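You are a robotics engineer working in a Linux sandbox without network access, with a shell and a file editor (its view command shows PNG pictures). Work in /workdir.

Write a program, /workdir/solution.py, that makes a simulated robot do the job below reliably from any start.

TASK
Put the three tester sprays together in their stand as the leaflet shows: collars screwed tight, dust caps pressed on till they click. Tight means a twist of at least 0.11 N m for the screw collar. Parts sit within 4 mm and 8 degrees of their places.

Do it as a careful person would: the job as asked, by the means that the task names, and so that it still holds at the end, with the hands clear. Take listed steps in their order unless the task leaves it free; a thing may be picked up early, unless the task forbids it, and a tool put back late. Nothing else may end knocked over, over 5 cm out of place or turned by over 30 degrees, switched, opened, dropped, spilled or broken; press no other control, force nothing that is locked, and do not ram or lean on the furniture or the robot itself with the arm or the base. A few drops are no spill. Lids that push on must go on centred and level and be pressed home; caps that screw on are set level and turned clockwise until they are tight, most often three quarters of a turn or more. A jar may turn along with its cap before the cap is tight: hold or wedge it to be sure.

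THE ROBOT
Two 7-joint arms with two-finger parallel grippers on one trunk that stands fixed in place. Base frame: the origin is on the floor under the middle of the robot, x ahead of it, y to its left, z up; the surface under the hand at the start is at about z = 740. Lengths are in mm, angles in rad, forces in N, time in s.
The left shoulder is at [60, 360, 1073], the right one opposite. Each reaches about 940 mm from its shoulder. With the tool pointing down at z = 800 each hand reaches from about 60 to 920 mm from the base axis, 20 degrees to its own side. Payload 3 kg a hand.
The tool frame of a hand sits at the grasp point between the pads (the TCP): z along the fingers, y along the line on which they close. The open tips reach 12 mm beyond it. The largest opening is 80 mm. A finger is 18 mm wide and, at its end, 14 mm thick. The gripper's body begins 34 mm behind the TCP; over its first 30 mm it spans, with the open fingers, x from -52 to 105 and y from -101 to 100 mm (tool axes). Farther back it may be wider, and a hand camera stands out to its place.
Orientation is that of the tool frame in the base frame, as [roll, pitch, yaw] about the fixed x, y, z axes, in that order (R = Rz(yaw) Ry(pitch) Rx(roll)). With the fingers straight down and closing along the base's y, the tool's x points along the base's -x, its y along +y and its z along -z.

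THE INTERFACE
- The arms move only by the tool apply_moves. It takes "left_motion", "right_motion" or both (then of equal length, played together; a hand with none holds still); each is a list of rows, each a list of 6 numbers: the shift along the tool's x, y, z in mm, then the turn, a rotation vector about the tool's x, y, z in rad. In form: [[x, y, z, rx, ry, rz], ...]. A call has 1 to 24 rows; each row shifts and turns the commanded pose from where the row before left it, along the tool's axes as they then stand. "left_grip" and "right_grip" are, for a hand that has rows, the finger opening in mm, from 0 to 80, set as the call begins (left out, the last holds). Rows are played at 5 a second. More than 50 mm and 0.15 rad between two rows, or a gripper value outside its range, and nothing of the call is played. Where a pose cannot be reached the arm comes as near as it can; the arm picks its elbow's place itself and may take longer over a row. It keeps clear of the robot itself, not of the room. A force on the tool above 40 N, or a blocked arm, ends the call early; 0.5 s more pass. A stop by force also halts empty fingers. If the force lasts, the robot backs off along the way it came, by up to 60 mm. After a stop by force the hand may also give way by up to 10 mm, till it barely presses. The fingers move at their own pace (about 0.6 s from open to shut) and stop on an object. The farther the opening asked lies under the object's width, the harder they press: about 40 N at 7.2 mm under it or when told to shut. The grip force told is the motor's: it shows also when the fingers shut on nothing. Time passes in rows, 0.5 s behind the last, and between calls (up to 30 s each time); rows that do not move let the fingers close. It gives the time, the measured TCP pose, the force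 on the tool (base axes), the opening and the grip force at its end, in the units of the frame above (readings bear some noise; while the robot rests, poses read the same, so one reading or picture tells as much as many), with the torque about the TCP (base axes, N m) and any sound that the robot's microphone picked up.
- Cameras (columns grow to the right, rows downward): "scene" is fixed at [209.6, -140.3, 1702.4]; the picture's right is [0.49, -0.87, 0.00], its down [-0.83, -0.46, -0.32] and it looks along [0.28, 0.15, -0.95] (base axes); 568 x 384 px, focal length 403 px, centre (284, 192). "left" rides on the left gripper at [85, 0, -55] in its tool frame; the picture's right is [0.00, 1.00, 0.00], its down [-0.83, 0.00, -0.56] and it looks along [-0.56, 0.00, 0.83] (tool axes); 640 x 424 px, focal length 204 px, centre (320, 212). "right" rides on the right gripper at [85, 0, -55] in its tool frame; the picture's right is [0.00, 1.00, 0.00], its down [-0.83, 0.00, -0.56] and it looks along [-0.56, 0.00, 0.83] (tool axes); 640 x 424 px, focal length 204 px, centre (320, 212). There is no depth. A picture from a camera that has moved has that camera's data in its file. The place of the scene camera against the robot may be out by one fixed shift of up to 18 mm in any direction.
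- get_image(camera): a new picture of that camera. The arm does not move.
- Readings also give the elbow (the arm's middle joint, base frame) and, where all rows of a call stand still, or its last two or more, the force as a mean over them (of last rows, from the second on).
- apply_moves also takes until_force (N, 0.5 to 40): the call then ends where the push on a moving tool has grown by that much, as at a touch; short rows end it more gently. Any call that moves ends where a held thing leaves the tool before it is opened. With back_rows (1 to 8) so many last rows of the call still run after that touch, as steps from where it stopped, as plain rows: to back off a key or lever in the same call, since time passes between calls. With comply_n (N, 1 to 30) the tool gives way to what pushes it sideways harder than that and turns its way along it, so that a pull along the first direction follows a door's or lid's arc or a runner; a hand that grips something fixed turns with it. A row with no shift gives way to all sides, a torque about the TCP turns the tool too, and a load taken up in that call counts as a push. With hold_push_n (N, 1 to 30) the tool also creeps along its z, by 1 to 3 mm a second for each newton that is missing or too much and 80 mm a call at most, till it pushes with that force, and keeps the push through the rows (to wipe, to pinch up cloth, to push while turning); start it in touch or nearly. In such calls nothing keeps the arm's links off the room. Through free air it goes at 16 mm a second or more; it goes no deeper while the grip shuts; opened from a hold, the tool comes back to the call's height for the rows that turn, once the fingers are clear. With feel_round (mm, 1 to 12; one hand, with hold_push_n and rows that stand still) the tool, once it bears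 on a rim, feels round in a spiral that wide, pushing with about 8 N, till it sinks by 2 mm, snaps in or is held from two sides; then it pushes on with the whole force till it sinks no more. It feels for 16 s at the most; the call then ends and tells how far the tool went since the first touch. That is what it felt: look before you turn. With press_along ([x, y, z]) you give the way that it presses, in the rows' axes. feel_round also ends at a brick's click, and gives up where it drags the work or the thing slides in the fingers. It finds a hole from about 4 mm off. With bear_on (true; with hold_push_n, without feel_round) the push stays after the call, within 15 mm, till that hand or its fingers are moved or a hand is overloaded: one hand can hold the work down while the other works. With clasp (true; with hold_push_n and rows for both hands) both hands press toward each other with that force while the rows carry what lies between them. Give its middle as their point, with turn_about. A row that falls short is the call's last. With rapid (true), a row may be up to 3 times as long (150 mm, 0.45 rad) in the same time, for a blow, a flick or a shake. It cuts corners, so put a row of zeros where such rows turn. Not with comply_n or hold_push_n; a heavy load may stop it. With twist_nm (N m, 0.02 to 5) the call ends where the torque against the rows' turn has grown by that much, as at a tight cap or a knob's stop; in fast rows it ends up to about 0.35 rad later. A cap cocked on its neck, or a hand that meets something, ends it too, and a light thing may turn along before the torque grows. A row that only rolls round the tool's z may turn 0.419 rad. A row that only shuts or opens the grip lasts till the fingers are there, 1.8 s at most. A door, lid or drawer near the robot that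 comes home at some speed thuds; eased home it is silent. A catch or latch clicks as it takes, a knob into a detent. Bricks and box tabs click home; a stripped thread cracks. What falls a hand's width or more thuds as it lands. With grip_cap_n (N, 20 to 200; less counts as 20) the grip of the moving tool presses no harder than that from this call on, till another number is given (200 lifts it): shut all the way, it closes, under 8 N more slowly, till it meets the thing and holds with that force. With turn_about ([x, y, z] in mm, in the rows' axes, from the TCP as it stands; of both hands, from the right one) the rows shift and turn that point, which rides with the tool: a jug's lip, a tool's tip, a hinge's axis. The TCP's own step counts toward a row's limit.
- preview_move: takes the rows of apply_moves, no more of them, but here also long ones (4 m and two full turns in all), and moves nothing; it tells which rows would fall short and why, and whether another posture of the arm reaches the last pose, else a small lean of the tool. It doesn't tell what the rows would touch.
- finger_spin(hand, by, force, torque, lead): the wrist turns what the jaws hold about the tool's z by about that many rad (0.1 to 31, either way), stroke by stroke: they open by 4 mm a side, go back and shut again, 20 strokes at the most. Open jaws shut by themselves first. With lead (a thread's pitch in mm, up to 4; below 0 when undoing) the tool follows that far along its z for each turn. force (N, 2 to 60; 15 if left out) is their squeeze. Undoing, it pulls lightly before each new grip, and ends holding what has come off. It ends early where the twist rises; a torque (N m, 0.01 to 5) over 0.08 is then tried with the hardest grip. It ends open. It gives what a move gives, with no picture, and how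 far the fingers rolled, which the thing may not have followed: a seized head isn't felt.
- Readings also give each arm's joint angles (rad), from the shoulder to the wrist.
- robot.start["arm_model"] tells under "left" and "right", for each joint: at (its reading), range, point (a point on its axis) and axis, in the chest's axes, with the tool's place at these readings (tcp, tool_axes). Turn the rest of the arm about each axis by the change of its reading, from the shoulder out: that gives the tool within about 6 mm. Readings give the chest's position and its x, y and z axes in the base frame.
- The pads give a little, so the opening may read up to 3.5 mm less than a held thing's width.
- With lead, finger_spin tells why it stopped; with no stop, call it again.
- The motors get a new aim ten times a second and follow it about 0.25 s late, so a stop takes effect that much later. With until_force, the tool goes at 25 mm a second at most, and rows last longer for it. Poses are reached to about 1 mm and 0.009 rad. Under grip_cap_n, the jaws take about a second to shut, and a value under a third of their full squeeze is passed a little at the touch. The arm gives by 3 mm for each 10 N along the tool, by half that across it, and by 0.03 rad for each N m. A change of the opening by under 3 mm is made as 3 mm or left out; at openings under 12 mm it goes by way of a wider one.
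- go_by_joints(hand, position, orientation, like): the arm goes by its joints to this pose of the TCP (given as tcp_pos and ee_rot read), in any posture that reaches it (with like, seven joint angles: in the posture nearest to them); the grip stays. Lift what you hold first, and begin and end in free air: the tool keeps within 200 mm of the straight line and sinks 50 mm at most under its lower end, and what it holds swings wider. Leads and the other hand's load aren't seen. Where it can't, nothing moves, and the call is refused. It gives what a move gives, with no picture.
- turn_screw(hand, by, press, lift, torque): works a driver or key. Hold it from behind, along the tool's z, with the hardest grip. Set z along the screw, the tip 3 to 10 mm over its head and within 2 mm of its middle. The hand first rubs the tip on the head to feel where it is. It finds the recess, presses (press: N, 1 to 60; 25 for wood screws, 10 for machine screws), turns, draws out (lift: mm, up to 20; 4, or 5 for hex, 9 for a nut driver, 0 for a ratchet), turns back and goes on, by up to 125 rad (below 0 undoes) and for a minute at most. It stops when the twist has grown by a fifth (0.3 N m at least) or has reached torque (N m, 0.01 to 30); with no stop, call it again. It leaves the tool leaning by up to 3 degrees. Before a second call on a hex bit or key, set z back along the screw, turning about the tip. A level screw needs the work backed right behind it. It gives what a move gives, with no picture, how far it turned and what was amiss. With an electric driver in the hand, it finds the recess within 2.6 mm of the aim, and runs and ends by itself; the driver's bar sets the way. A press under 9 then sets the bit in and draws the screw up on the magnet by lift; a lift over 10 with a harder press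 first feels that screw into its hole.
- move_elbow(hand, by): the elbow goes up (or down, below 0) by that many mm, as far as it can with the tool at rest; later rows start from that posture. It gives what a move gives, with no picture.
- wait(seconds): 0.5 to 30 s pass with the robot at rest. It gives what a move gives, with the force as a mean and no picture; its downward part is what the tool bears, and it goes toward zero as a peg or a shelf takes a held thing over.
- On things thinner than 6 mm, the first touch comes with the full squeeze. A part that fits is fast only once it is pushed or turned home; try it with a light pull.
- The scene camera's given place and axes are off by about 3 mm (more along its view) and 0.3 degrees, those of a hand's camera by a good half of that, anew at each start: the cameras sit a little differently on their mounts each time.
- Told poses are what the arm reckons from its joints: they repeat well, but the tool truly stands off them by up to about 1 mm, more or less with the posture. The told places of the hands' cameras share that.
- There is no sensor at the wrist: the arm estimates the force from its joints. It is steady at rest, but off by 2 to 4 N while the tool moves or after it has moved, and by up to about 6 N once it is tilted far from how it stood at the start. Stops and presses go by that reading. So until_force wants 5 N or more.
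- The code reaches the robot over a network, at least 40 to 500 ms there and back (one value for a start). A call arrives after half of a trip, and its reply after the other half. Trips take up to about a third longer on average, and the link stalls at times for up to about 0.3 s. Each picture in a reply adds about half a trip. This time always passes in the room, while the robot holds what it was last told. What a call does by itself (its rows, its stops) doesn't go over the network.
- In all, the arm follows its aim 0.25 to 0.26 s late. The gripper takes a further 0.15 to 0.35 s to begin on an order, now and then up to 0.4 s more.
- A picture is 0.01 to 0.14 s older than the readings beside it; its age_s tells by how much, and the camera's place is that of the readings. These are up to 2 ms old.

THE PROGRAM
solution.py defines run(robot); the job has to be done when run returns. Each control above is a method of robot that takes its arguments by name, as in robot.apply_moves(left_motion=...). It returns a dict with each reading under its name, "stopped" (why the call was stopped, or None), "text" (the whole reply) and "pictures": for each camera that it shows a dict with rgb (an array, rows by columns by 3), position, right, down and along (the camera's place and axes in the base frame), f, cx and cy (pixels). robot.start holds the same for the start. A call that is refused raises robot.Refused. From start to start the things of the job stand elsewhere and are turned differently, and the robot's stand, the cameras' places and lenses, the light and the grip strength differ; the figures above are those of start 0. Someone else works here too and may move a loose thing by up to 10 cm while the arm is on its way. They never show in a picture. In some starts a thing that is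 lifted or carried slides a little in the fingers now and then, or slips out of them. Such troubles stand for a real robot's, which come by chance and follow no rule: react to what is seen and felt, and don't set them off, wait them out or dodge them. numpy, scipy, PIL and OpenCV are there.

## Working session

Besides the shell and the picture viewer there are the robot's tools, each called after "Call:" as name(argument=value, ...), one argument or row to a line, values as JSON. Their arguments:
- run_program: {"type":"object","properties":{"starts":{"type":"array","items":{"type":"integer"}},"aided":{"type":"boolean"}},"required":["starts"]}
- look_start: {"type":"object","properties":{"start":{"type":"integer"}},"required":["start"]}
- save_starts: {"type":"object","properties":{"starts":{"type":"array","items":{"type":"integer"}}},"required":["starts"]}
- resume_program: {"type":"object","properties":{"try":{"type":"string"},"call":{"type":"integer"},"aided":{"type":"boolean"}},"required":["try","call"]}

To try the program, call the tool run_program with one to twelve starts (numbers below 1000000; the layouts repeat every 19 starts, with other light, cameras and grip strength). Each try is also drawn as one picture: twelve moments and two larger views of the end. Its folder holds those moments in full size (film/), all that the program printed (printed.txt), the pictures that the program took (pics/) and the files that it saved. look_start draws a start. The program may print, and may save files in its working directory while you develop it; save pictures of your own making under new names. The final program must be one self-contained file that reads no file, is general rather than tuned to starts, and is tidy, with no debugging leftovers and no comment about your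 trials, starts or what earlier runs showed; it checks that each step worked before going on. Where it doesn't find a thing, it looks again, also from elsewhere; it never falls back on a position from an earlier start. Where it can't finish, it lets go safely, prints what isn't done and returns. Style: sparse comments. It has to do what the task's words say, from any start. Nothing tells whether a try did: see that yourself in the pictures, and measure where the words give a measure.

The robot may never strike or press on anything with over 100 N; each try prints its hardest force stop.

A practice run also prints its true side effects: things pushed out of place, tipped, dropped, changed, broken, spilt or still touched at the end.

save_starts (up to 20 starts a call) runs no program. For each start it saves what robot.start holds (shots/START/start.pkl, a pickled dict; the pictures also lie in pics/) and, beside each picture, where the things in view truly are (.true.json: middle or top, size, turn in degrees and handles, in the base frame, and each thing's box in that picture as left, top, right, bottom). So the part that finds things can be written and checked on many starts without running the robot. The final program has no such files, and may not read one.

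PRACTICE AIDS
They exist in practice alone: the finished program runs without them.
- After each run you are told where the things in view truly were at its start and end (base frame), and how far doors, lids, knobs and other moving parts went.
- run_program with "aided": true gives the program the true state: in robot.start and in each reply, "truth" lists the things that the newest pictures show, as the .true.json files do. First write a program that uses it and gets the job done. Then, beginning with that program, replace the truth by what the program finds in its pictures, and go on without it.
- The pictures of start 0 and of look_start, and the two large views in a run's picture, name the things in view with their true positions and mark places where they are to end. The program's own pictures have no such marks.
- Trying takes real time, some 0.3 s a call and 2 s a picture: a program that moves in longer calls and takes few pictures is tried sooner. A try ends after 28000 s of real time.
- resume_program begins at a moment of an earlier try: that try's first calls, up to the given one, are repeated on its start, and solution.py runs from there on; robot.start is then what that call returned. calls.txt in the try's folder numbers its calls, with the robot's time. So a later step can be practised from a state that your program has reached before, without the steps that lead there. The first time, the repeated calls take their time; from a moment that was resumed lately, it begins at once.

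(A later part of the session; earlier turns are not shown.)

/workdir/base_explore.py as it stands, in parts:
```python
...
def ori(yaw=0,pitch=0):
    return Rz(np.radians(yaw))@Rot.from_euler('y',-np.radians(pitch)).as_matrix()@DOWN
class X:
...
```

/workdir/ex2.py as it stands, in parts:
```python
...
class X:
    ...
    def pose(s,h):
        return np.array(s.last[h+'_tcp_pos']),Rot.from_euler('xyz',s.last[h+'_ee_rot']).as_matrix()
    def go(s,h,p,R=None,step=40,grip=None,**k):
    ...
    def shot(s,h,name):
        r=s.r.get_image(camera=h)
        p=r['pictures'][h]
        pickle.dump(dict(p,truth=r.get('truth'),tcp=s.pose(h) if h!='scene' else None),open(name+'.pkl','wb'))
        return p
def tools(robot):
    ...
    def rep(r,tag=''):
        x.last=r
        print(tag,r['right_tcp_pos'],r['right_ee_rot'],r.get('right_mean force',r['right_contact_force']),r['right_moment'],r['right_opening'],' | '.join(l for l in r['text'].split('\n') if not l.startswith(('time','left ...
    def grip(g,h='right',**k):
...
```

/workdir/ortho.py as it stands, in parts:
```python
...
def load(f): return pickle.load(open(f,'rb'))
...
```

```bash
cd /workdir; cat runs/011_start0/printed.txt | tr -d "'" | grep -v "go .*None" | sed -e 's/( stand, \[631.0, 16.0, 758.0\], 87.0, 0)//' | cut -c1-220
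```

```text
grip [614.0, -61.7, 869.0] [-3.141, 0.0, 2.049] [-0.2, 0.85, 0.16] [-0.14, -0.02, -0.06] 44.9 
    [, (bottle, [614.0, -61.0, 809.0], 81.0, 0), (collar, [614.0, -61.0, 869.0], -74.0, 0)]
grip [614.0, -61.7, 869.0] [-3.141, 0.0, 2.049] [-0.13, 0.37, -0.78] [-0.14, -0.04, -0.06] 30.8 
    [, (bottle, [614.0, -61.0, 809.0], 81.0, 0), (collar, [614.0, -61.0, 869.0], -74.0, 0)]
back [613.9, -61.5, 869.0] [3.142, 0.0, 2.091] [2.13, 0.58, -0.68] [-0.17, 0.19, -0.07] 30.8 
    [, (bottle, [614.0, -61.0, 809.0], 84.0, 0), (collar, [614.0, -61.0, 869.0], -72.0, 0)]
back [613.9, -61.6, 869.0] [3.141, 0.0, 2.133] [1.04, 1.02, -0.57] [-0.24, 0.1, -0.03] 30.8 
    [, (bottle, [614.0, -61.0, 809.0], 86.0, 0), (collar, [614.0, -61.0, 869.0], -70.0, 0)]
back [613.8, -61.5, 869.0] [-3.141, 0.0, 2.167] [3.09, 2.94, 0.52] [-0.47, 0.23, -0.06] 30.8 
    [, (bottle, [614.0, -61.0, 809.0], 88.0, 0), (collar, [614.0, -61.0, 869.0], -68.0, 0)]
grip [613.8, -61.5, 869.0] [-3.141, 0.0, 2.167] [3.14, 2.91, 0.5] [-0.48, 0.23, -0.06] 44.8 
    [, (bottle, [614.0, -61.0, 809.0], 88.0, 0), (collar, [614.0, -61.0, 869.0], -68.0, 0)]
grip [508.7, 78.1, 764.3] [-3.138, 0.0, -3.135] [2.26, 2.96, 1.63] [-0.48, 0.2, -0.06] 26.4 
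right go [614.  -61.5 880. ] -> [613.9, -61.1, 905.5] [-3.14, -0.001, -3.14] F [2.1, 1.2, 1.2] open 26.3 stopped in row 13 (right hand): the force on the tool changed by as much as was asked; the commanded pose now lies 
 [613.9, -61.1, 905.5] [-3.14, -0.001, -3.14] [2.1, 1.2, 1.2] [-0.26, 0.21, 0.08] 26.3 stopped in row 13 (right hand): the force on the tool changed by as much as was asked; the commanded pose now lies on the rows line, 
    [, (st cap, [615.0, -62.0, 897.0], 140.0, 0)]
push [614.0, -61.0, 905.4] [-3.14, -0.001, -3.14] [2.1, 1.03, 3.31] [-0.23, 0.24, 0.06] 26.3 
    [, (st cap, [615.0, -62.0, 897.0], 140.0, 0)]
push [614.1, -60.9, 905.4] [3.141, -0.001, -3.14] [1.81, 0.81, 5.29] [-0.22, 0.26, 0.07] 26.3 
    [, (st cap, [615.0, -61.0, 897.0], 140.0, 0)]
push [614.2, -60.8, 905.4] [3.141, -0.001, -3.14] [1.11, 0.34, 8.31] [-0.19, 0.26, 0.07] 26.3 
    [, (st cap, [615.0, -61.0, 897.0], 140.0, 0)]
push [614.2, -60.8, 905.3] [3.14, 0.0, -3.14] [1.28, 0.41, 10.1] [-0.18, 0.27, 0.07] 26.3 
    [, (st cap, [615.0, -61.0, 897.0], 140.0, 0)]
push [614.3, -60.8, 905.3] [3.14, 0.0, -3.14] [1.17, 0.33, 11.84] [-0.18, 0.28, 0.08] 26.3 
    [, (st cap, [615.0, -61.0, 897.0], 140.0, 0)]
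push [614.7, -60.8, 905.0] [3.14, 0.0, -3.14] [0.82, 0.09, 13.52] [-0.17, 0.29, 0.08] 26.3 
    [, (st cap, [616.0, -61.0, 897.0], 140.0, 1)]
push [615.1, -60.6, 905.0] [3.138, 0.002, -3.14] [0.18, 0.33, 15.15] [-0.22, 0.29, 0.08] 26.3 
    [, (st cap, [616.0, -61.0, 897.0], 141.0, 1)]
push [615.0, -60.6, 904.8] [-3.141, 0.002, -3.14] [0.66, 1.17, 17.08] [-0.32, 0.36, 0.06] 26.3 
    [, (st cap, [616.0, -61.0, 897.0], 141.0, 2)]
push [615.2, -60.5, 904.6] [3.14, 0.002, -3.14] [0.92, 1.46, 18.6] [-0.34, 0.34, 0.06] 26.2 
    [, (st cap, [616.0, -61.0, 896.0], 141.0, 3)]
push [615.8, -60.3, 904.1] [3.14, 0.002, -3.14] [0.95, 1.43, 19.91] [-0.35, 0.36, 0.06] 26.2 
    [, (st cap, [616.0, -61.0, 896.0], 141.0, 4)]
push [615.8, -60.3, 903.7] [3.139, 0.003, -3.14] [1.0, 2.31, 20.65] [-0.35, 0.25, 0.07] 26.2 
    [, (st cap, [616.0, -61.0, 896.0], 142.0, 5)]
push [617.0, -60.2, 903.7] [-3.14, 0.005, -3.14] [0.63, 1.33, 22.33] [-0.44, 0.28, 0.07] 26.2 
    [, (st cap, [617.0, -61.0, 896.0], 142.0, 6)]
grip [617.0, -60.2, 903.5] [-3.14, 0.005, -3.14] [-1.32, 2.41, 2.14] [-0.36, -0.14, 0.04] 50.2 
    [, (st cap, [614.0, -61.0, 890.0], 142.0, 0)]
```

```bash
cd /workdir; tail -1 runs/011_start0/calls.txt; cp ex2.py solution.py; cat >> solution.py <<'E'
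def run(robot):
    x,rep,grip,truth=tools(robot)
    rep(robot.apply_moves(right_motion=[[0,0,-10,0,0,0]]*2+[[0]*6]*2))
    for i in range(3):
        d=np.array([614,-61.3,930])-x.pose('right')[0]
        rep(robot.apply_moves(right_motion=[list(x.pose('right')[1].T@d)+[0,0,0]]+[[0]*6]*1))
    x.shot('right','d_rest')
    grip(0); x.cmd['right']=x.pose('right')
    rep(x.go('right',[614,-61.3,905],step=2,until_force=5))
    for i in range(16):
        r=robot.apply_moves(right_motion=[[0,0,0.6,0,0,0]]*2+[[0]*6]*2)
        rep(r,'push'); 
        if r['right_contact_force'][2]>30 or r['stopped']: break
    truth('cap')
    rep(robot.apply_moves(right_motion=[[0,0,-10,0,0,0]]*2+[[0]*6]*2)); grip(60)
    x.shot('right','d_click'); truth('cap')
E
```

```text
289 349.2 s get_image
```

Call:
resume_program(
  try="011_start0",
  call=289,
  aided=true,
)

```text
start 0: the program ran to its end; ended at 386 s after 27 calls; force stops 0; side effects: none; picture: runs/012_start0/film.png
truly, at the start (base frame, mm): tester stand middle [631.0, 16.0, 758.0], turned 87.0 degrees; purple spray bottle middle [341.0, -138.0, 799.0], turned 78.0 degrees; mist pump middle [553.0, 233.0, 823.0], turned -91.0 degrees; green spray bottle middle [376.0, -37.0, 799.0], turned -89.0 degrees; mist pump middle [601.0, 232.0, 823.0], turned -91.0 degrees; orange spray bottle middle [466.0, -211.0, 799.0], turned 98.0 degrees; mist pump middle [649.0, 231.0, 823.0], turned -91.0 degrees; tester sign middle [446.0, 23.0, 767.0], turned -96.0 degrees; screw collar middle [373.0, 122.0, 752.0], turned -48.0 degrees; dust cap middle [506.0, -23.0, 756.0], turned 160.0 degrees; screw collar middle [364.0, 218.0, 752.0], turned 85.0 degrees; dust cap middle [531.0, -133.0, 756.0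], turned 21.0 degrees; screw collar middle [471.0, -107.0, 752.0], turned -121.0 degrees; dust cap middle [510.0, 79.0, 756.0], turned 140.0 degrees; pump holder middle [601.0, 232.0, 801.0], turned -91.0 degrees; cistern blocks carton middle [549.0, 315.0, 749.0], turned -90.0 degrees
truly, at the end (base frame, mm): tester stand middle [631.0, 16.0, 758.0], turned 87.0 degrees; purple spray bottle middle [615.0, -60.0, 809.0], turned 88.0 degrees; green spray bottle middle [376.0, -37.0, 799.0], turned -89.0 degrees; mist pump middle [601.0, 232.0, 823.0], turned -91.0 degrees; orange spray bottle middle [466.0, -211.0, 799.0], turned 98.0 degrees; mist pump middle [649.0, 231.0, 823.0], turned -91.0 degrees; tester sign middle [446.0, 23.0, 767.0], turned -96.0 degrees; screw collar middle [615.0, -60.0, 869.0], turned -68.0 degrees; dust cap middle [506.0, -23.0, 756.0], turned 160.0 degrees; screw collar middle [364.0, 218.0, 752.0], turned 85.0 degrees; dust cap middle [531.0, -133.0, 756.0], turned 21.0 degrees; screw collar middle [471.0, -107.0, 752.0], turned -121.0 degrees; dust cap middle [615.0, -60.0, 889.0], turned 143.0 degrees; sign holder middle [446.0, 23.0, 749.0], turned -6.0 degrees; tester spray leaflet middle [840.0, 43.0, 873.0], turned -84.0 degrees; pump holder middle [601.0, 232.0, 801.0], turned -91.0 degrees
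] [0.2, 1.9, 1.2] [-0.34, -0.06, -0.06] 50.2 
grip [613.8, -60.9, 930.3] [-3.136, -0.002, -3.14] [0.19, 1.91, 1.11] [-0.36, -0.08, -0.05] 0.0 
right go [614.  -61.3 905. ] -> [613.8, -60.8, 918.4] [-3.136, -0.002, -3.14] F [-1.3, -0.2, 1.9] open 0.0 stopped in row 8 (right hand): the force on the tool changed by as much as was asked; the commanded pose now lies on the row's line, as far along as the tool got [] 1.63
 [613.8, -60.8, 918.4] [-3.136, -0.002, -3.14] [-1.3, -0.2, 1.9] [-0.1, -0.16, 0.03] 0.0 stopped in row 8 (right hand): the force on the tool changed by as much as was asked; the commanded pose now lies on the row's line, as far along as the tool got
push [613.8, -60.8, 918.3] [-3.136, -0.002, -3.14] [-1.43, -0.14, 3.67] [-0.1, -0.17, 0.03] 0.0 
push [614.0, -60.7, 918.3] [-3.136, -0.002, -3.14] [-1.48, -0.43, 5.46] [-0.12, -0.15, 0.05] 0.0 
push [614.0, -60.6, 918.1] [-3.138, 0.0, -3.14] [-1.56, 0.0, 9.31] [-0.15, -0.15, 0.07] 0.0 
push [614.0, -60.5, 918.0] [-3.138, 0.002, -3.14] [-1.49, 0.08, 10.94] [-0.16, -0.15, 0.07] 0.0 
push [613.8, -60.7, 916.9] [-3.138, 0.002, -3.14] [-1.31, -0.81, 11.33] [-0.08, -0.05, 0.09] 0.0 heard: snap
push [614.3, -60.5, 916.9] [-3.138, 0.002, -3.14] [-1.22, -1.15, 12.97] [-0.09, -0.01, 0.11] 0.0 
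push [614.4, -60.2, 917.1] [-3.138, 0.002, -3.14] [-1.55, -1.33, 14.41] [-0.07, -0.01, 0.12] 0.0 
push [614.7, -60.1, 917.1] [-3.14, 0.002, 3.142] [-1.93, -1.95, 16.37] [-0.04, 0.01, 0.12] 0.0 
push [614.7, -60.0, 917.0] [-3.14, 0.004, 3.142] [-0.97, -1.67, 19.66] [-0.1, 0.15, 0.11] 0.0 
push [614.9, -59.9, 917.0] [-3.14, 0.004, 3.142] [-1.79, -1.44, 21.2] [-0.17, 0.06, 0.06] 0.0 
push [614.8, -59.8, 917.0] [-3.14, 0.005, 3.141] [-1.9, -1.32, 22.76] [-0.17, 0.06, 0.06] 0.0 
push [614.9, -59.7, 917.0] [-3.141, 0.005, 3.141] [-2.2, -1.55, 24.53] [-0.16, 0.09, 0.06] 0.0 
push [615.2, -60.0, 916.9] [-3.141, 0.005, 3.141] [-2.63, -1.96, 26.37] [-0.16, 0.07, 0.06] 0.0 
push [615.5, -59.9, 916.9] [-3.141, 0.005, 3.141] [-3.14, -2.39, 28.26] [-0.17, 0.11, 0.05] 0.0 
push [615.4, -60.0, 916.9] [-3.141, 0.007, 3.141] [-3.63, -2.42, 31.32] [-0.2, 0.12, 0.05] 0.0 
    [(' stand', [631.0, 16.0, 758.0], 87.0, 0), ('st cap', [616.0, -60.0, 889.0], 143.0, 1)]
 [613.0, -60.8, 920.0] [-3.136, -0.002, -3.14] [0.73, 0.78, 0.87] [-0.22, 0.02, 0.15] 0.0 
grip [613.1, -60.8, 920.2] [-3.136, -0.002, -3.14] [1.01, 0.75, 0.82] [-0.2, 0.03, 0.15] 60.2 
    [(' stand', [631.0, 16.0, 758.0], 87.0, 0), ('st cap', [615.0, -60.0, 889.0], 143.0, 0)]
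```

```bash
cd /workdir; cat runs/012_start0/printed.txt | tr -d "'" | grep -v "go .*None" | sed -e 's/( stand, \[631.0, 16.0, 758.0\], 87.0, 0)//' | cut -c1-220
```

```text
 [610.9, -62.5, 942.6] [-3.136, -0.002, -3.14] [1.05, 1.57, 0.25] [-0.33, 0.16, -0.01] 50.2 
 [614.1, -61.0, 929.2] [-3.136, -0.002, -3.14] [1.0, 0.6, 1.0] [-0.17, 0.08, -0.09] 50.2 
 [614.5, -62.0, 930.3] [-3.136, -0.002, -3.14] [1.6, 0.5, 0.5] [-0.21, 0.13, -0.08] 50.2 
 [613.8, -60.9, 930.3] [-3.136, -0.002, -3.14] [0.2, 1.9, 1.2] [-0.34, -0.06, -0.06] 50.2 
grip [613.8, -60.9, 930.3] [-3.136, -0.002, -3.14] [0.19, 1.91, 1.11] [-0.36, -0.08, -0.05] 0.0 
right go [614.  -61.3 905. ] -> [613.8, -60.8, 918.4] [-3.136, -0.002, -3.14] F [-1.3, -0.2, 1.9] open 0.0 stopped in row 8 (right hand): the force on the tool changed by as much as was asked; the commanded pose now lies
 [613.8, -60.8, 918.4] [-3.136, -0.002, -3.14] [-1.3, -0.2, 1.9] [-0.1, -0.16, 0.03] 0.0 stopped in row 8 (right hand): the force on the tool changed by as much as was asked; the commanded pose now lies on the rows line,
push [613.8, -60.8, 918.3] [-3.136, -0.002, -3.14] [-1.43, -0.14, 3.67] [-0.1, -0.17, 0.03] 0.0 
push [614.0, -60.7, 918.3] [-3.136, -0.002, -3.14] [-1.48, -0.43, 5.46] [-0.12, -0.15, 0.05] 0.0 
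push [614.0, -60.6, 918.1] [-3.138, 0.0, -3.14] [-1.56, 0.0, 9.31] [-0.15, -0.15, 0.07] 0.0 
push [614.0, -60.5, 918.0] [-3.138, 0.002, -3.14] [-1.49, 0.08, 10.94] [-0.16, -0.15, 0.07] 0.0 
push [613.8, -60.7, 916.9] [-3.138, 0.002, -3.14] [-1.31, -0.81, 11.33] [-0.08, -0.05, 0.09] 0.0 heard: snap
push [614.3, -60.5, 916.9] [-3.138, 0.002, -3.14] [-1.22, -1.15, 12.97] [-0.09, -0.01, 0.11] 0.0 
push [614.4, -60.2, 917.1] [-3.138, 0.002, -3.14] [-1.55, -1.33, 14.41] [-0.07, -0.01, 0.12] 0.0 
push [614.7, -60.1, 917.1] [-3.14, 0.002, 3.142] [-1.93, -1.95, 16.37] [-0.04, 0.01, 0.12] 0.0 
push [614.7, -60.0, 917.0] [-3.14, 0.004, 3.142] [-0.97, -1.67, 19.66] [-0.1, 0.15, 0.11] 0.0 
push [614.9, -59.9, 917.0] [-3.14, 0.004, 3.142] [-1.79, -1.44, 21.2] [-0.17, 0.06, 0.06] 0.0 
push [614.8, -59.8, 917.0] [-3.14, 0.005, 3.141] [-1.9, -1.32, 22.76] [-0.17, 0.06, 0.06] 0.0 
push [614.9, -59.7, 917.0] [-3.141, 0.005, 3.141] [-2.2, -1.55, 24.53] [-0.16, 0.09, 0.06] 0.0 
push [615.2, -60.0, 916.9] [-3.141, 0.005, 3.141] [-2.63, -1.96, 26.37] [-0.16, 0.07, 0.06] 0.0 
push [615.5, -59.9, 916.9] [-3.141, 0.005, 3.141] [-3.14, -2.39, 28.26] [-0.17, 0.11, 0.05] 0.0 
push [615.4, -60.0, 916.9] [-3.141, 0.007, 3.141] [-3.63, -2.42, 31.32] [-0.2, 0.12, 0.05] 0.0 
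    [, (st cap, [616.0, -60.0, 889.0], 143.0, 1)]
 [613.0, -60.8, 920.0] [-3.136, -0.002, -3.14] [0.73, 0.78, 0.87] [-0.22, 0.02, 0.15] 0.0 
grip [613.1, -60.8, 920.2] [-3.136, -0.002, -3.14] [1.01, 0.75, 0.82] [-0.2, 0.03, 0.15] 60.2 
    [, (st cap, [615.0, -60.0, 889.0], 143.0, 0)]
```

```bash
cd /workdir; cp base_explore.py solution.py; cat >> solution.py <<'E'
def run(robot):
    x=X(robot)
    st=[t for t in robot.start['truth'] if t['name']=='tester stand'][0]
    c=np.array(st['centre'][:2])
    for h,s,o in(('right',-1,'left'),('left',1,'right')):
        if h=='right': x.go('left',[330,580,1080],ori(30,0))
        x.go(h,[400,s*170,1045],ori(0,0)); x.shot(h,h+'_s0')
        x.go(h,[660,s*170,1045],ori(0,0)); x.shot(h,h+'_s1')
        x.go(h,[560,0,1045],ori(-s*60,0)); x.shot(h,h+'_s2')
        q=c-[40,-s*20]
        x.go(h,[*q,1045],ori(0,0))
        for i,yaw in enumerate((0,-80,80)):
            x.go(h,[*q,925],ori(yaw,0)); x.shot(h,h+'_c%d'%i)
        x.go(h,[*q,1045],ori(0,0))
        x.go(h,[330,s*580,1080],ori(s*30,0))
    x.shot('scene','scene')
E
python3 - <<'E'
import pickle,cv2,numpy as np
ims=[]
for f in ['runs/004_start0/b3.pkl','runs/004_start0/a6.pkl','runs/005_start0/s7.pkl']:
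    im=pickle.load(open(f,'rb'))['rgb'][:,:,::-1][255:390,150:280]
    im=(255*(im/255.)**.6).astype(np.uint8)
    ims.append(cv2.resize(im,None,fx=4.5,fy=4.5,interpolation=cv2.INTER_CUBIC))
cv2.imwrite('v/a.png',np.hstack(ims))
E
```

```text
(no output)
```

Call:
run_program(
  starts=[0,1,2,3,4,5,6,7,8,9],
  aided=true,
)

```text
start 0: the program ran to its end; ended at 58 s after 32 calls; force stops 0; side effects: none; picture: runs/013_start0/film.png
truly, at the start (base frame, mm): tester stand middle [631.0, 16.0, 758.0], turned 87.0 degrees; purple spray bottle middle [341.0, -138.0, 799.0], turned 78.0 degrees; mist pump middle [553.0, 233.0, 823.0], turned -91.0 degrees; green spray bottle middle [376.0, -37.0, 799.0], turned -89.0 degrees; mist pump middle [601.0, 232.0, 823.0], turned -91.0 degrees; orange spray bottle middle [466.0, -211.0, 799.0], turned 98.0 degrees; mist pump middle [649.0, 231.0, 823.0], turned -91.0 degrees; tester sign middle [446.0, 23.0, 767.0], turned -96.0 degrees; screw collar middle [373.0, 122.0, 752.0], turned -48.0 degrees; dust cap middle [506.0, -23.0, 756.0], turned 160.0 degrees; screw collar middle [364.0, 218.0, 752.0], turned 85.0 degrees; dust cap middle [531.0, -133.0, 756.0], turned 21.0 degrees; screw collar middle [471.0, -107.0, 752.0], turned -121.0 degrees; dust cap middle [510.0, 79.0, 756.0], turned 140.0 degrees; pump holder middle [601.0, 232.0, 801.0], turned -91.0 degrees; cistern blocks carton middle [549.0, 315.0, 749.0], turned -90.0 degrees
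truly, at the end (base frame, mm): tester stand middle [631.0, 16.0, 758.0], turned 87.0 degrees; purple spray bottle middle [341.0, -138.0, 799.0], turned 78.0 degrees; mist pump middle [553.0, 233.0, 823.0], turned -91.0 degrees; green spray bottle middle [376.0, -37.0, 799.0], turned -89.0 degrees; mist pump middle [601.0, 232.0, 823.0], turned -91.0 degrees; orange spray bottle middle [466.0, -211.0, 799.0], turned 98.0 degrees; mist pump middle [649.0, 231.0, 823.0], turned -91.0 degrees; tester sign middle [446.0, 23.0, 767.0], turned -96.0 degrees; screw collar middle [373.0, 122.0, 752.0], turned -48.0 degrees; dust cap middle [506.0, -23.0, 756.0], turned 160.0 degrees; screw collar middle [364.0, 218.0, 752.0], turned 85.0 degrees; dust cap middle [531.0, -133.0, 756.0], turned 21.0 degrees; screw collar middle [471.0, -107.0, 752.0], turned -121.0 degrees; dust cap middle [510.0, 79.0, 756.0], turned 140.0 degrees; green mailer front wall middle [375.0, 595.0, 741.0], turned to 0.0 degrees (shut 90.0, open 0.0); green mailer right front ear middle [376.0, 492.0, 741.0], turned to -0.0 degrees (shut 90.0, open 0.0)
truly, parts that move: green mailer front wall turns from 90 (shut) to 0 (open) degrees: 0 at the start, 0 to 0 on the way, 0 at the end; green mailer right front ear turns from 90 (shut) to 0 (open) degrees: -0 at the start, -0 to -0 on the way, -0 at the end
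left go [ 330.  580. 1080.] -> [329.7, 580.2, 1079.9] [-3.134, 0.002, -2.619] F [0.0, -0.7, -0.2] open 80.0 None [] 2.25
right go [ 400. -170. 1045.] -> [399.1, -170.0, 1044.5] [-3.14, 0.002, 3.14] F [0.6, 1.1, 1.8] open 80.0 None [] 1.54
right go [ 660. -170. 1045.] -> [660.0, -170.2, 1044.9] [3.141, -0.004, -3.141] F [-0.4, -0.5, 1.7] open 80.0 None [] 1.32
right go [ 560.    0. 1045.] -> [559.0, 0.2, 1045.1] [-3.14, -0.002, -2.091] F [1.1, 2.6, 1.9] open 80.0 None [] 1.8
right go [ 591.   -4. 1045.] -> [590.4, -3.9, 1044.8] [3.141, -0.002, -3.141] F [-0.6, 1.8, 2.3] open 80.0 None [] 1.56
right go [591.  -4. 925.] -> [590.5, -3.1, 926.0] [3.14, -0.002, -3.138] F [1.5, 1.1, 0.6] open 80.0 None [] 1.4
right go [591.  -4. 925.] -> [590.1, -3.6, 924.5] [3.14, -0.004, 1.743] F [0.5, 2.1, 1.8] open 80.0 None [] 2.06
right go [591.  -4. 925.] -> [590.0, -3.6, 924.7] [-3.141, -0.004, -1.745] F [-1.6, 1.2, 0.1] open 80.0 None [] 3.75
right go [ 591.   -4. 1045.] -> [590.5, -3.7, 1045.1] [3.138, 0.002, -3.14] F [2.5, 1.4, 0.9] open 80.0 None [] 2.2
right go [ 330. -580. 1080.] -> [329.6, -579.5, 1080.1] [-3.142, 0.0, 2.623] F [1.9, 2.0, 0.8] open 80.0 None [] 2.85
left go [ 400.  170. 1045.] -> [399.8, 170.3, 1043.6] [3.137, -0.005, 3.14] F [0.7, 0.0, -0.9] open 80.0 None [] 2.87
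left go [ 660.  170. 1045.] -> [659.4, 170.1, 1045.1] [-3.141, -0.004, 3.14] F [-0.5, 0.8, -0.3] open 80.0 None [] 1.64
left go [ 560.    0. 1045.] -> [559.4, 0.5, 1044.9] [-3.138, -0.003, 2.094] F [2.1, 0.4, -0.1] open 80.0 None [] 1.87
left go [ 591.   36. 1045.] -> [590.7, 35.7, 1044.0] [-3.14, -0.003, -3.142] F [0.6, -1.6, -0.9] open 80.0 None [] 2.1
left go [591.  36. 925.] -> [590.7, 35.7, 924.7] [-3.141, -0.004, 3.138] F [0.8, -0.5, -0.2] open 80.0 None [] 1.71
left go [591.  36. 925.] -> [590.0, 35.6, 924.3] [-3.14, -0.004, 1.736] F [0.3, -1.0, -0.9] open 80.0 None [] 1.76
left go [591.  36. 925.] -> [590.2, 36.0, 924.8] [-3.14, -0.003, -1.745] F [1.3, -1.2, -0.6] open 80.0 None [] 2.94
left go [ 591.   36. 1045.] -> [590.2, 36.0, 1044.4] [-3.138, 0.0, 3.138] F [0.3, -1.2, -1.3] open 80.0 None [] 2.38
left go [ 330.  580. 1080.] -> [330.2, 580.3, 1079.5] [-3.138, -0.002, -2.621] F [1.3, -0.2, -0.1] open 80.0 None [] 2.94

start 1: the program ran to its end; ended at 53 s after 32 calls; force stops 0; side effects: none; picture: runs/013_start1/film.png
truly, at the start (base frame, mm): tester stand middle [717.0, -26.0, 758.0], turned -94.0 degrees; purple spray bottle middle [836.0, -94.0, 799.0], turned -75.0 degrees; mist pump middle [682.0, 160.0, 823.0], turned -100.0 degrees; green spray bottle middle [571.0, -198.0, 799.0], turned 100.0 degrees; mist pump middle [729.0, 152.0, 823.0], turned -100.0 degrees; orange spray bottle middle [540.0, -20.0, 799.0], turned -94.0 degrees; mist pump middle [777.0, 143.0, 823.0], turned -100.0 degrees; tester sign middle [606.0, -22.0, 767.0], turned -100.0 degrees; screw collar middle [482.0, -61.0, 752.0], turned -28.0 degrees; dust cap middle [512.0, -178.0, 756.0], turned 93.0 degrees; screw collar middle [638.0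, -207.0, 752.0], turned 179.0 degrees; dust cap middle [753.0, -273.0, 756.0], turned -93.0 degrees; screw collar middle [494.0, 198.0, 752.0], turned -16.0 degrees; dust cap middle [517.0, 100.0, 756.0], turned 98.0 degrees; pump holder middle [729.0, 152.0, 801.0], turned -100.0 degrees; laundry bar carton middle [559.0, 265.0, 749.0], turned -90.0 degrees
truly, at the end (base frame, mm): tester stand middle [717.0, -26.0, 758.0], turned -94.0 degrees; purple spray bottle middle [836.0, -94.0, 799.0], turned -75.0 degrees; mist pump middle [682.0, 160.0, 823.0], turned -100.0 degrees; green spray bottle middle [571.0, -198.0, 799.0], turned 100.0 degrees; mist pump middle [729.0, 152.0, 823.0], turned -100.0 degrees; orange spray bottle middle [540.0, -20.0, 799.0], turned -94.0 degrees; mist pump middle [777.0, 143.0, 823.0], turned -100.0 degrees; tester sign middle [606.0, -22.0, 767.0], turned -100.0 degrees; screw collar middle [482.0, -61.0, 752.0], turned -28.0 degrees; dust cap middle [512.0, -178.0, 756.0], turned 93.0 degrees; screw collar middle [638.0, -207.0, 752.0], turned 179.0 degrees; dust cap middle [753.0, -273.0, 756.0], turned -93.0 degrees; screw collar middle [494.0, 198.0, 752.0], turned -16.0 degrees; dust cap middle [517.0, 100.0, 756.0], turned 98.0 degrees; green mailer front wall middle [525.0, 545.0, 741.0], turned to 0.0 degrees (shut 90.0, open 0.0); green mailer left front ear middle [526.0, 648.0, 741.0], turned to -0.0 degrees (shut 90.0, open 0.0)
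truly, parts that move: green mailer front wall turns from 90 (shut) to 0 (open) degrees: 0 at the start, 0 to 0 on the way, 0 at the end; green mailer left front ear turns from 90 (shut) to 0 (open) degrees: -0 at the start, -0 to -0 on the way, -0 at the end
left go [ 330.  580. 1080.] -> [329.1, 580.0, 1080.5] [-3.138, 0.001, -2.616] F [-2.0, -0.1, 1.3] open 79.9 None [] 3.05
right go [ 400. -170. 1045.] -> [400.0, -170.6, 1045.0] [-3.14, 0.0, 3.136] F [-1.5, 1.3, 0.8] open 79.9 None [] 1.37
right go [ 660. -170. 1045.] -> [659.4, -170.2, 1045.5] [3.141, -0.006, 3.138] F [-1.2, -0.1, -0.6] open 79.9 None [] 1.25
right go [ 560.    0. 1045.] -> [559.6, -0.5, 1044.8] [-3.142, -0.003, -2.091] F [-1.3, 0.3, 0.8] open 79.9 None [] 1.36
right go [ 677.  -46. 1045.] -> [676.2, -45.2, 1045.8] [-3.137, -0.002, 3.136] F [-0.4, 1.6, -0.6] open 79.9 None [] 1.79
right go [677. -46. 925.] -> [676.4, -45.8, 925.2] [-3.136, 0.0, 3.14] F [1.2, 0.2, -0.8] open 79.9 None [] 0.96
right go [677. -46. 925.] -> [676.3, -45.2, 924.6] [3.14, -0.004, 1.745] F [-2.3, 1.7, -0.7] open 79.9 None [] 1.67
right go [677. -46. 925.] -> [676.7, -45.6, 924.8] [3.138, -0.002, -1.739] F [-1.5, 0.8, 0.0] open 79.9 None [] 3.47
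right go [ 677.  -46. 1045.] -> [676.6, -45.9, 1045.4] [3.138, -0.002, 3.14] F [-1.7, 1.8, -0.1] open 79.9 None [] 2.19
right go [ 330. -580. 1080.] -> [329.4, -579.9, 1080.3] [3.138, -0.002, 2.624] F [-0.7, 0.2, 0.6] open 79.9 None [] 3.01
left go [ 400.  170. 1045.] -> [399.6, 169.9, 1045.0] [-3.141, -0.003, -3.138] F [-0.5, -0.6, 0.1] open 79.9 None [] 3.38
left go [ 660.  170. 1045.] -> [659.4, 170.4, 1045.7] [-3.14, -0.005, -3.138] F [0.8, -0.9, 0.4] open 79.9 None [] 2.06
left go [ 560.    0. 1045.] -> [559.4, 0.0, 1045.8] [3.138, -0.001, 2.096] F [0.3, 0.3, 0.5] open 79.9 None [] 1.65
left go [ 677.   -6. 1045.] -> [676.2, -6.4, 1045.5] [-3.141, -0.002, 3.142] F [-0.4, 1.8, 0.9] open 79.9 None [] 1.81
left go [677.  -6. 925.] -> [676.7, -6.4, 926.1] [3.141, 0.0, 3.138] F [-0.7, 0.5, 0.4] open 79.9 None [] 0.82
left go [677.  -6. 925.] -> [676.1, -5.8, 925.0] [-3.142, -0.002, 1.744] F [1.0, -0.7, -0.5] open 79.9 None [] 1.87
left go [677.  -6. 925.] -> [676.5, -6.3, 925.3] [-3.14, 0.0, -1.742] F [2.0, -0.8, 1.5] open 79.9 None [] 2.75
left go [ 677.   -6. 1045.] -> [676.5, -5.7, 1046.0] [3.141, -0.002, -3.142] F [1.2, 0.4, -0.1] open 79.9 None [] 1.79
left go [ 330.  580. 1080.] -> [330.3, 579.5, 1079.9] [-3.138, -0.002, -2.618] F [1.0, 0.7, 0.1] open 79.9 None [] 3.54

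start 2: the program ran to its end; ended at 64 s after 32 calls; force stops 0; side effects: none; picture: runs/013_start2/film.png
truly, at the start (base frame, mm): tester stand middle [655.0, -72.0, 758.0], turned -92.0 degrees; purple spray bottle middle [731.0, -237.0, 799.0], turned -109.0 degrees; mist pump middle [672.0, 103.0, 823.0], turned -91.0 degrees; green spray bottle middle [758.0, 23.0, 799.0], turned 175.0 degrees; mist pump middle [720.0, 102.0, 823.0], turned -91.0 degrees; orange spray bottle middle [440.0, -182.0, 799.0], turned -79.0 degrees; mist pump middle [768.0, 101.0, 823.0], turned -91.0 degrees; tester sign middle [522.0, -18.0, 767.0], turned -92.0 degrees; screw collar middle [584.0, 174.0, 752.0], turned -54.0 degrees; dust cap middle [546.0, -240.0, 756.0], turned 117.0 degrees; screw collar middle [460.0, 53.0, 752.0], turned -29.0 degrees; dust cap middle [769.0, -154.0, 756.0], turned -42.0 degrees; screw collar middle [767.0, 174.0, 752.0], turned 116.0 degrees; dust cap middle [482.0, -255.0, 756.0], turned -153.0 degrees; laundry bar carton middle [509.0, 265.0, 749.0], turned -90.0 degrees; cistern blocks carton middle [649.0, 265.0, 749.0], turned -90.0 degrees
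truly, at the end (base frame, mm): tester stand middle [655.0, -72.0, 758.0], turned -92.0 degrees; purple spray bottle middle [731.0, -237.0, 799.0], turned -109.0 degrees; mist pump middle [672.0, 103.0, 823.0], turned -91.0 degrees; green spray bottle middle [758.0, 23.0, 799.0], turned 175.0 degrees; mist pump middle [720.0, 102.0, 823.0], turned -91.0 degrees; orange spray bottle middle [440.0, -182.0, 799.0], turned -79.0 degrees; mist pump middle [768.0, 101.0, 823.0], turned -91.0 degrees; tester sign middle [522.0, -18.0, 767.0], turned -92.0 degrees; screw collar middle [584.0, 174.0, 752.0], turned -54.0 degrees; dust cap middle [546.0, -240.0, 756.0], turned 117.0 degrees; screw collar middle [460.0, 53.0, 752.0], turned -29.0 degrees; dust cap middle [769.0, -154.0, 756.0], turned -42.0 degrees; screw collar middle [767.0, 174.0, 752.0], turned 116.0 degrees; dust cap middle [482.0, -255.0, 756.0], turned -153.0 degrees; green mailer front wall middle [475.0, 545.0, 741.0], turned to 0.0 degrees (shut 90.0, open 0.0); green mailer left front ear middle [476.0, 648.0, 741.0], turned to -0.0 degrees (shut 90.0, open 0.0)
truly, parts that move: green mailer front wall turns from 90 (shut) to 0 (open) degrees: 0 at the start, 0 to 0 on the way, 0 at the end; green mailer left front ear turns from 90 (shut) to 0 (open) degrees: -0 at the start, -0 to -0 on the way, -0 at the end
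left go [ 330.  580. 1080.] -> [329.1, 580.1, 1080.5] [-3.138, 0.002, -2.616] F [1.2, -1.2, 1.6] open 80.1 None [] 2.48
right go [ 400. -170. 1045.] -> [399.1, -170.1, 1045.2] [-3.14, 0.002, 3.14] F [-0.1, 1.3, -0.8] open 80.1 None [] 2.03
right go [ 660. -170. 1045.] -> [659.8, -170.5, 1045.1] [3.142, -0.004, -3.142] F [0.5, -0.3, -3.3] open 80.1 None [] 1.77
right go [ 560.    0. 1045.] -> [559.5, -0.2, 1044.8] [-3.14, 0.002, -2.091] F [1.2, -0.9, -1.7] open 80.1 None [] 1.73
right go [ 615.  -92. 1045.] -> [615.0, -92.2, 1044.8] [3.141, -0.005, 3.14] F [0.1, 3.0, -2.4] open 80.1 None [] 1.67
right go [615. -92. 925.] -> [614.4, -91.4, 925.3] [-3.141, 0.002, 3.141] F [1.4, 1.7, 0.6] open 80.1 None [] 1.18
right go [615. -92. 925.] -> [614.5, -92.2, 924.7] [3.141, -0.002, 1.74] F [2.2, 1.1, 0.1] open 80.1 None [] 2.96
right go [615. -92. 925.] -> [614.5, -92.3, 924.9] [-3.138, -0.003, -1.745] F [0.7, 0.2, -1.4] open 80.1 None [] 2.93
right go [ 615.  -92. 1045.] -> [614.8, -92.3, 1045.6] [3.14, -0.003, 3.14] F [1.8, 0.9, -2.4] open 80.1 None [] 1.81
right go [ 330. -580. 1080.] -> [328.8, -580.0, 1079.4] [-3.142, 0.002, 2.621] F [0.0, 2.3, -0.6] open 80.1 None [] 2.94
left go [ 400.  170. 1045.] -> [400.1, 170.3, 1044.8] [3.141, -0.003, 3.14] F [0.1, -0.5, 2.4] open 80.1 None [] 2.68
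left go [ 660.  170. 1045.] -> [660.0, 170.6, 1045.1] [3.141, -0.002, 3.14] F [-0.5, -0.2, 2.0] open 80.1 None [] 1.71
left go [ 560.    0. 1045.] -> [559.0, 0.3, 1045.1] [-3.14, -0.005, 2.096] F [0.8, 0.2, 1.0] open 80.1 None [] 2.0
left go [ 615.  -52. 1045.] -> [614.6, -51.7, 1045.5] [3.141, 0.003, -3.14] F [-0.2, -1.0, 1.0] open 80.1 None [] 2.23
left go [615. -52. 925.] -> [614.1, -52.2, 926.0] [3.14, 0.0, -3.14] F [-0.2, 0.1, 2.4] open 80.1 None [] 2.02
left go [615. -52. 925.] -> [614.0, -53.0, 925.2] [3.14, -0.002, 1.736] F [-1.6, 0.2, 0.6] open 80.1 None [] 2.52
left go [615. -52. 925.] -> [614.5, -52.8, 925.4] [3.14, -0.003, -1.738] F [-0.6, -0.6, 1.1] open 80.1 None [] 4.44
left go [ 615.  -52. 1045.] -> [614.0, -52.6, 1045.6] [-3.14, 0.003, 3.138] F [-1.0, 0.4, 1.0] open 80.1 None [] 2.45
left go [ 330.  580. 1080.] -> [328.5, 579.6, 1079.5] [-3.138, 0.0, -2.616] F [-0.6, -1.0, 1.4] open 80.1 None [] 3.94

start 3: the program ran to its end; ended at 54 s after 32 calls; force stops 0; side effects: none; picture: runs/013_start3/film.png
truly, at the start (base frame, mm): tester stand middle [702.0, 2.0, 758.0], turned -93.0 degrees; purple spray bottle middle [655.0, -160.0, 799.0], turned 27.0 degrees; mist pump middle [695.0, 193.0, 823.0], turned -75.0 degrees; green spray bottle middle [765.0, -160.0, 799.0], turned 164.0 degrees; mist pump middle [742.0, 205.0, 823.0], turned -75.0 degrees; orange spray bottle middle [804.0, 30.0, 799.0], turned -99.0 degrees; mist pump middle [788.0, 217.0, 823.0], turned -75.0 degrees; tester sign middle [571.0, -36.0, 767.0], turned -112.0 degrees; screw collar middle [507.0, 224.0, 752.0], turned 91.0 degrees; dust cap middle [496.0, -175.0, 756.0], turned -49.0 degrees; screw collar middle [473.0, -84.0, 752.0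], turned 171.0 degrees; dust cap middle [554.0, 208.0, 756.0], turned 14.0 degrees; screw collar middle [574.0, 121.0, 752.0], turned -92.0 degrees; dust cap middle [588.0, -217.0, 756.0], turned 80.0 degrees; pump holder middle [742.0, 205.0, 801.0], turned -75.0 degrees; laundry bar carton middle [559.0, 315.0, 749.0], turned -90.0 degrees
truly, at the end (base frame, mm): tester stand middle [702.0, 2.0, 758.0], turned -93.0 degrees; purple spray bottle middle [655.0, -160.0, 799.0], turned 27.0 degrees; mist pump middle [695.0, 193.0, 823.0], turned -75.0 degrees; green spray bottle middle [765.0, -160.0, 799.0], turned 164.0 degrees; mist pump middle [742.0, 205.0, 823.0], turned -75.0 degrees; orange spray bottle middle [804.0, 30.0, 799.0], turned -99.0 degrees; mist pump middle [788.0, 217.0, 823.0], turned -75.0 degrees; tester sign middle [571.0, -36.0, 767.0], turned -112.0 degrees; screw collar middle [507.0, 224.0, 752.0], turned 91.0 degrees; dust cap middle [496.0, -175.0, 756.0], turned -49.0 degrees; screw collar middle [473.0, -84.0, 752.0], turned 171.0 degrees; dust cap middle [554.0, 208.0, 756.0], turned 14.0 degrees; screw collar middle [574.0, 121.0, 752.0], turned -92.0 degrees; dust cap middle [588.0, -217.0, 756.0], turned 80.0 degrees; green mailer front wall middle [525.0, 595.0, 741.0], turned to 0.0 degrees (shut 90.0, open 0.0); green mailer right front ear middle [526.0, 492.0, 741.0], turned to -0.0 degrees (shut 90.0, open 0.0)
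truly, parts that move: green mailer front wall turns from 90 (shut) to 0 (open) degrees: 0 at the start, 0 to 0 on the way, 0 at the end; green mailer right front ear turns from 90 (shut) to 0 (open) degrees: -0 at the start, -0 to -0 on the way, -0 at the end
left go [ 330.  580. 1080.] -> [329.3, 580.2, 1079.6] [-3.135, 0.004, -2.623] F [-1.5, 0.7, 0.8] open 79.9 None [] 2.1
right go [ 400. -170. 1045.] -> [399.1, -170.8, 1044.7] [-3.14, 0.002, 3.14] F [-0.4, -1.0, -0.4] open 79.9 None [] 1.57
right go [ 660. -170. 1045.] -> [659.5, -170.0, 1044.3] [3.141, -0.004, -3.142] F [-0.2, 1.1, 0.5] open 79.9 None [] 1.75
right go [ 560.    0. 1045.] -> [558.9, 0.3, 1044.5] [-3.14, -0.002, -2.094] F [1.1, -1.8, 2.1] open 79.9 None [] 1.7
right go [ 662.  -18. 1045.] -> [661.2, -17.7, 1045.0] [3.14, -0.002, 3.14] F [-1.1, -0.3, 0.8] open 79.9 None [] 1.51
right go [662. -18. 925.] -> [661.2, -17.8, 923.9] [-3.141, -0.003, -3.141] F [-0.8, 1.6, 0.5] open 79.9 None [] 0.8
right go [662. -18. 925.] -> [660.8, -18.0, 924.3] [3.14, -0.002, 1.745] F [0.2, 2.1, 0.0] open 79.9 None [] 1.59
right go [662. -18. 925.] -> [660.5, -17.9, 924.8] [-3.138, -0.002, -1.745] F [-0.7, 1.2, 0.5] open 79.9 None [] 4.03
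right go [ 662.  -18. 1045.] -> [661.5, -18.0, 1045.0] [3.138, 0.0, -3.14] F [0.1, -0.2, 0.9] open 79.9 None [] 2.65
right go [ 330. -580. 1080.] -> [330.2, -580.1, 1080.2] [3.14, -0.002, 2.62] F [-1.6, 1.7, 0.1] open 79.9 None [] 3.15
left go [ 400.  170. 1045.] -> [399.6, 170.3, 1043.7] [3.136, 0.0, -3.141] F [-0.9, 0.2, -0.9] open 79.9 None [] 2.3
left go [ 660.  170. 1045.] -> [659.9, 170.7, 1044.3] [3.14, -0.002, -3.141] F [-0.5, 1.7, -0.7] open 79.9 None [] 1.76
left go [ 560.    0. 1045.] -> [559.9, 0.5, 1044.3] [3.14, -0.003, 2.096] F [0.9, 0.3, -1.0] open 79.9 None [] 2.18
left go [ 662.   22. 1045.] -> [661.5, 22.0, 1044.7] [3.141, -0.002, -3.136] F [-1.4, 2.4, 1.5] open 79.9 None [] 1.55
left go [662.  22. 925.] -> [661.8, 21.6, 924.7] [-3.141, -0.002, 3.141] F [-0.6, 1.9, 0.5] open 79.9 None [] 1.0
left go [662.  22. 925.] -> [661.5, 22.1, 924.0] [3.142, 0.002, 1.742] F [-1.1, 1.3, 0.2] open 79.9 None [] 2.3
left go [662.  22. 925.] -> [661.9, 22.2, 924.3] [3.138, 0.002, -1.74] F [0.0, 0.6, -0.8] open 79.9 None [] 4.02
left go [ 662.   22. 1045.] -> [661.6, 22.2, 1043.9] [3.14, -0.005, 3.136] F [-0.6, 0.9, 0.0] open 79.9 None [] 2.19
left go [ 330.  580. 1080.] -> [329.2, 580.6, 1079.8] [-3.133, 0.002, -2.62] F [-0.3, 0.4, 1.2] open 79.9 None [] 3.4

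start 4: the program ran to its end; ended at 65 s after 32 calls; force stops 0; side effects: none; picture: runs/013_start4/film.png
truly, at the start (base frame, mm): tester stand middle [682.0, -91.0, 758.0], turned -105.0 degrees; purple spray bottle middle [441.0, -273.0, 799.0], turned -49.0 degrees; mist pump middle [629.0, 189.0, 823.0], turned -93.0 degrees; green spray bottle middle [750.0, -293.0, 799.0], turned -131.0 degrees; mist pump middle [677.0, 187.0, 823.0], turned -93.0 degrees; orange spray bottle middle [512.0, -240.0, 799.0], turned 71.0 degrees; mist pump middle [725.0, 185.0, 823.0], turned -93.0 degrees; tester sign middle [536.0, -34.0, 767.0], turned -113.0 degrees; screw collar middle [463.0, 154.0, 752.0], turned -146.0 degrees; dust cap middle [582.0, -256.0, 756.0], turned -147.0 degrees; screw collar middle [589.0, 102.0, 752.0], turned 63.0 degrees; dust cap middle [638.0, -257.0, 756.0], turned -23.0 degrees; screw collar middle [423.0, 22.0, 752.0], turned 155.0 degrees; dust cap middle [447.0, -124.0, 756.0], turned -42.0 degrees; pump holder middle [677.0, 187.0, 801.0], turned -93.0 degrees; laundry bar carton middle [509.0, 265.0, 749.0], turned -90.0 degrees
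truly, at the end (base frame, mm): tester stand middle [682.0, -91.0, 758.0], turned -105.0 degrees; purple spray bottle middle [441.0, -273.0, 799.0], turned -49.0 degrees; mist pump middle [629.0, 189.0, 823.0], turned -93.0 degrees; green spray bottle middle [750.0, -293.0, 799.0], turned -131.0 degrees; mist pump middle [677.0, 187.0, 823.0], turned -93.0 degrees; orange spray bottle middle [512.0, -240.0, 799.0], turned 71.0 degrees; mist pump middle [725.0, 185.0, 823.0], turned -93.0 degrees; tester sign middle [536.0, -34.0, 767.0], turned -113.0 degrees; screw collar middle [463.0, 154.0, 752.0], turned -146.0 degrees; dust cap middle [582.0, -256.0, 756.0], turned -147.0 degrees; screw collar middle [589.0, 102.0, 752.0], turned 63.0 degrees; dust cap middle [638.0, -257.0, 756.0], turned -23.0 degrees; screw collar middle [423.0, 22.0, 752.0], turned 155.0 degrees; dust cap middle [447.0, -124.0, 756.0], turned -42.0 degrees; green mailer front wall middle [475.0, 545.0, 741.0], turned to 0.0 degrees (shut 90.0, open 0.0); green mailer left front ear middle [476.0, 648.0, 741.0], turned to -0.0 degrees (shut 90.0, open 0.0)
truly, parts that move: green mailer front wall turns from 90 (shut) to 0 (open) degrees: 0 at the start, 0 to 0 on the way, 0 at the end; green mailer left front ear turns from 90 (shut) to 0 (open) degrees: -0 at the start, -0 to -0 on the way, -0 at the end
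left go [ 330.  580. 1080.] -> [329.0, 579.7, 1080.1] [-3.138, -0.002, -2.62] F [-0.2, -1.2, -1.0] open 80.2 None [] 1.86
right go [ 400. -170. 1045.] -> [399.3, -169.6, 1045.1] [-3.138, 0.0, -3.141] F [1.2, -0.8, -0.6] open 80.2 None [] 1.14
right go [ 660. -170. 1045.] -> [660.0, -170.5, 1045.1] [-3.14, -0.003, -3.142] F [-1.8, 0.1, -0.1] open 80.2 None [] 1.86
right go [ 560.    0. 1045.] -> [559.6, -0.5, 1044.7] [-3.14, 0.005, -2.091] F [-0.1, 0.8, -1.7] open 80.2 None [] 1.5
right go [ 642. -111. 1045.] -> [641.3, -111.9, 1044.7] [3.138, 0.002, 3.14] F [-0.4, 0.2, 0.1] open 80.2 None [] 2.07
right go [ 642. -111.  925.] -> [641.4, -111.3, 925.2] [3.138, 0.0, -3.142] F [0.7, 0.6, -1.1] open 80.2 None [] 1.33
right go [ 642. -111.  925.] -> [641.4, -111.8, 924.7] [3.138, -0.004, 1.743] F [1.4, 0.1, 2.2] open 80.2 None [] 2.31
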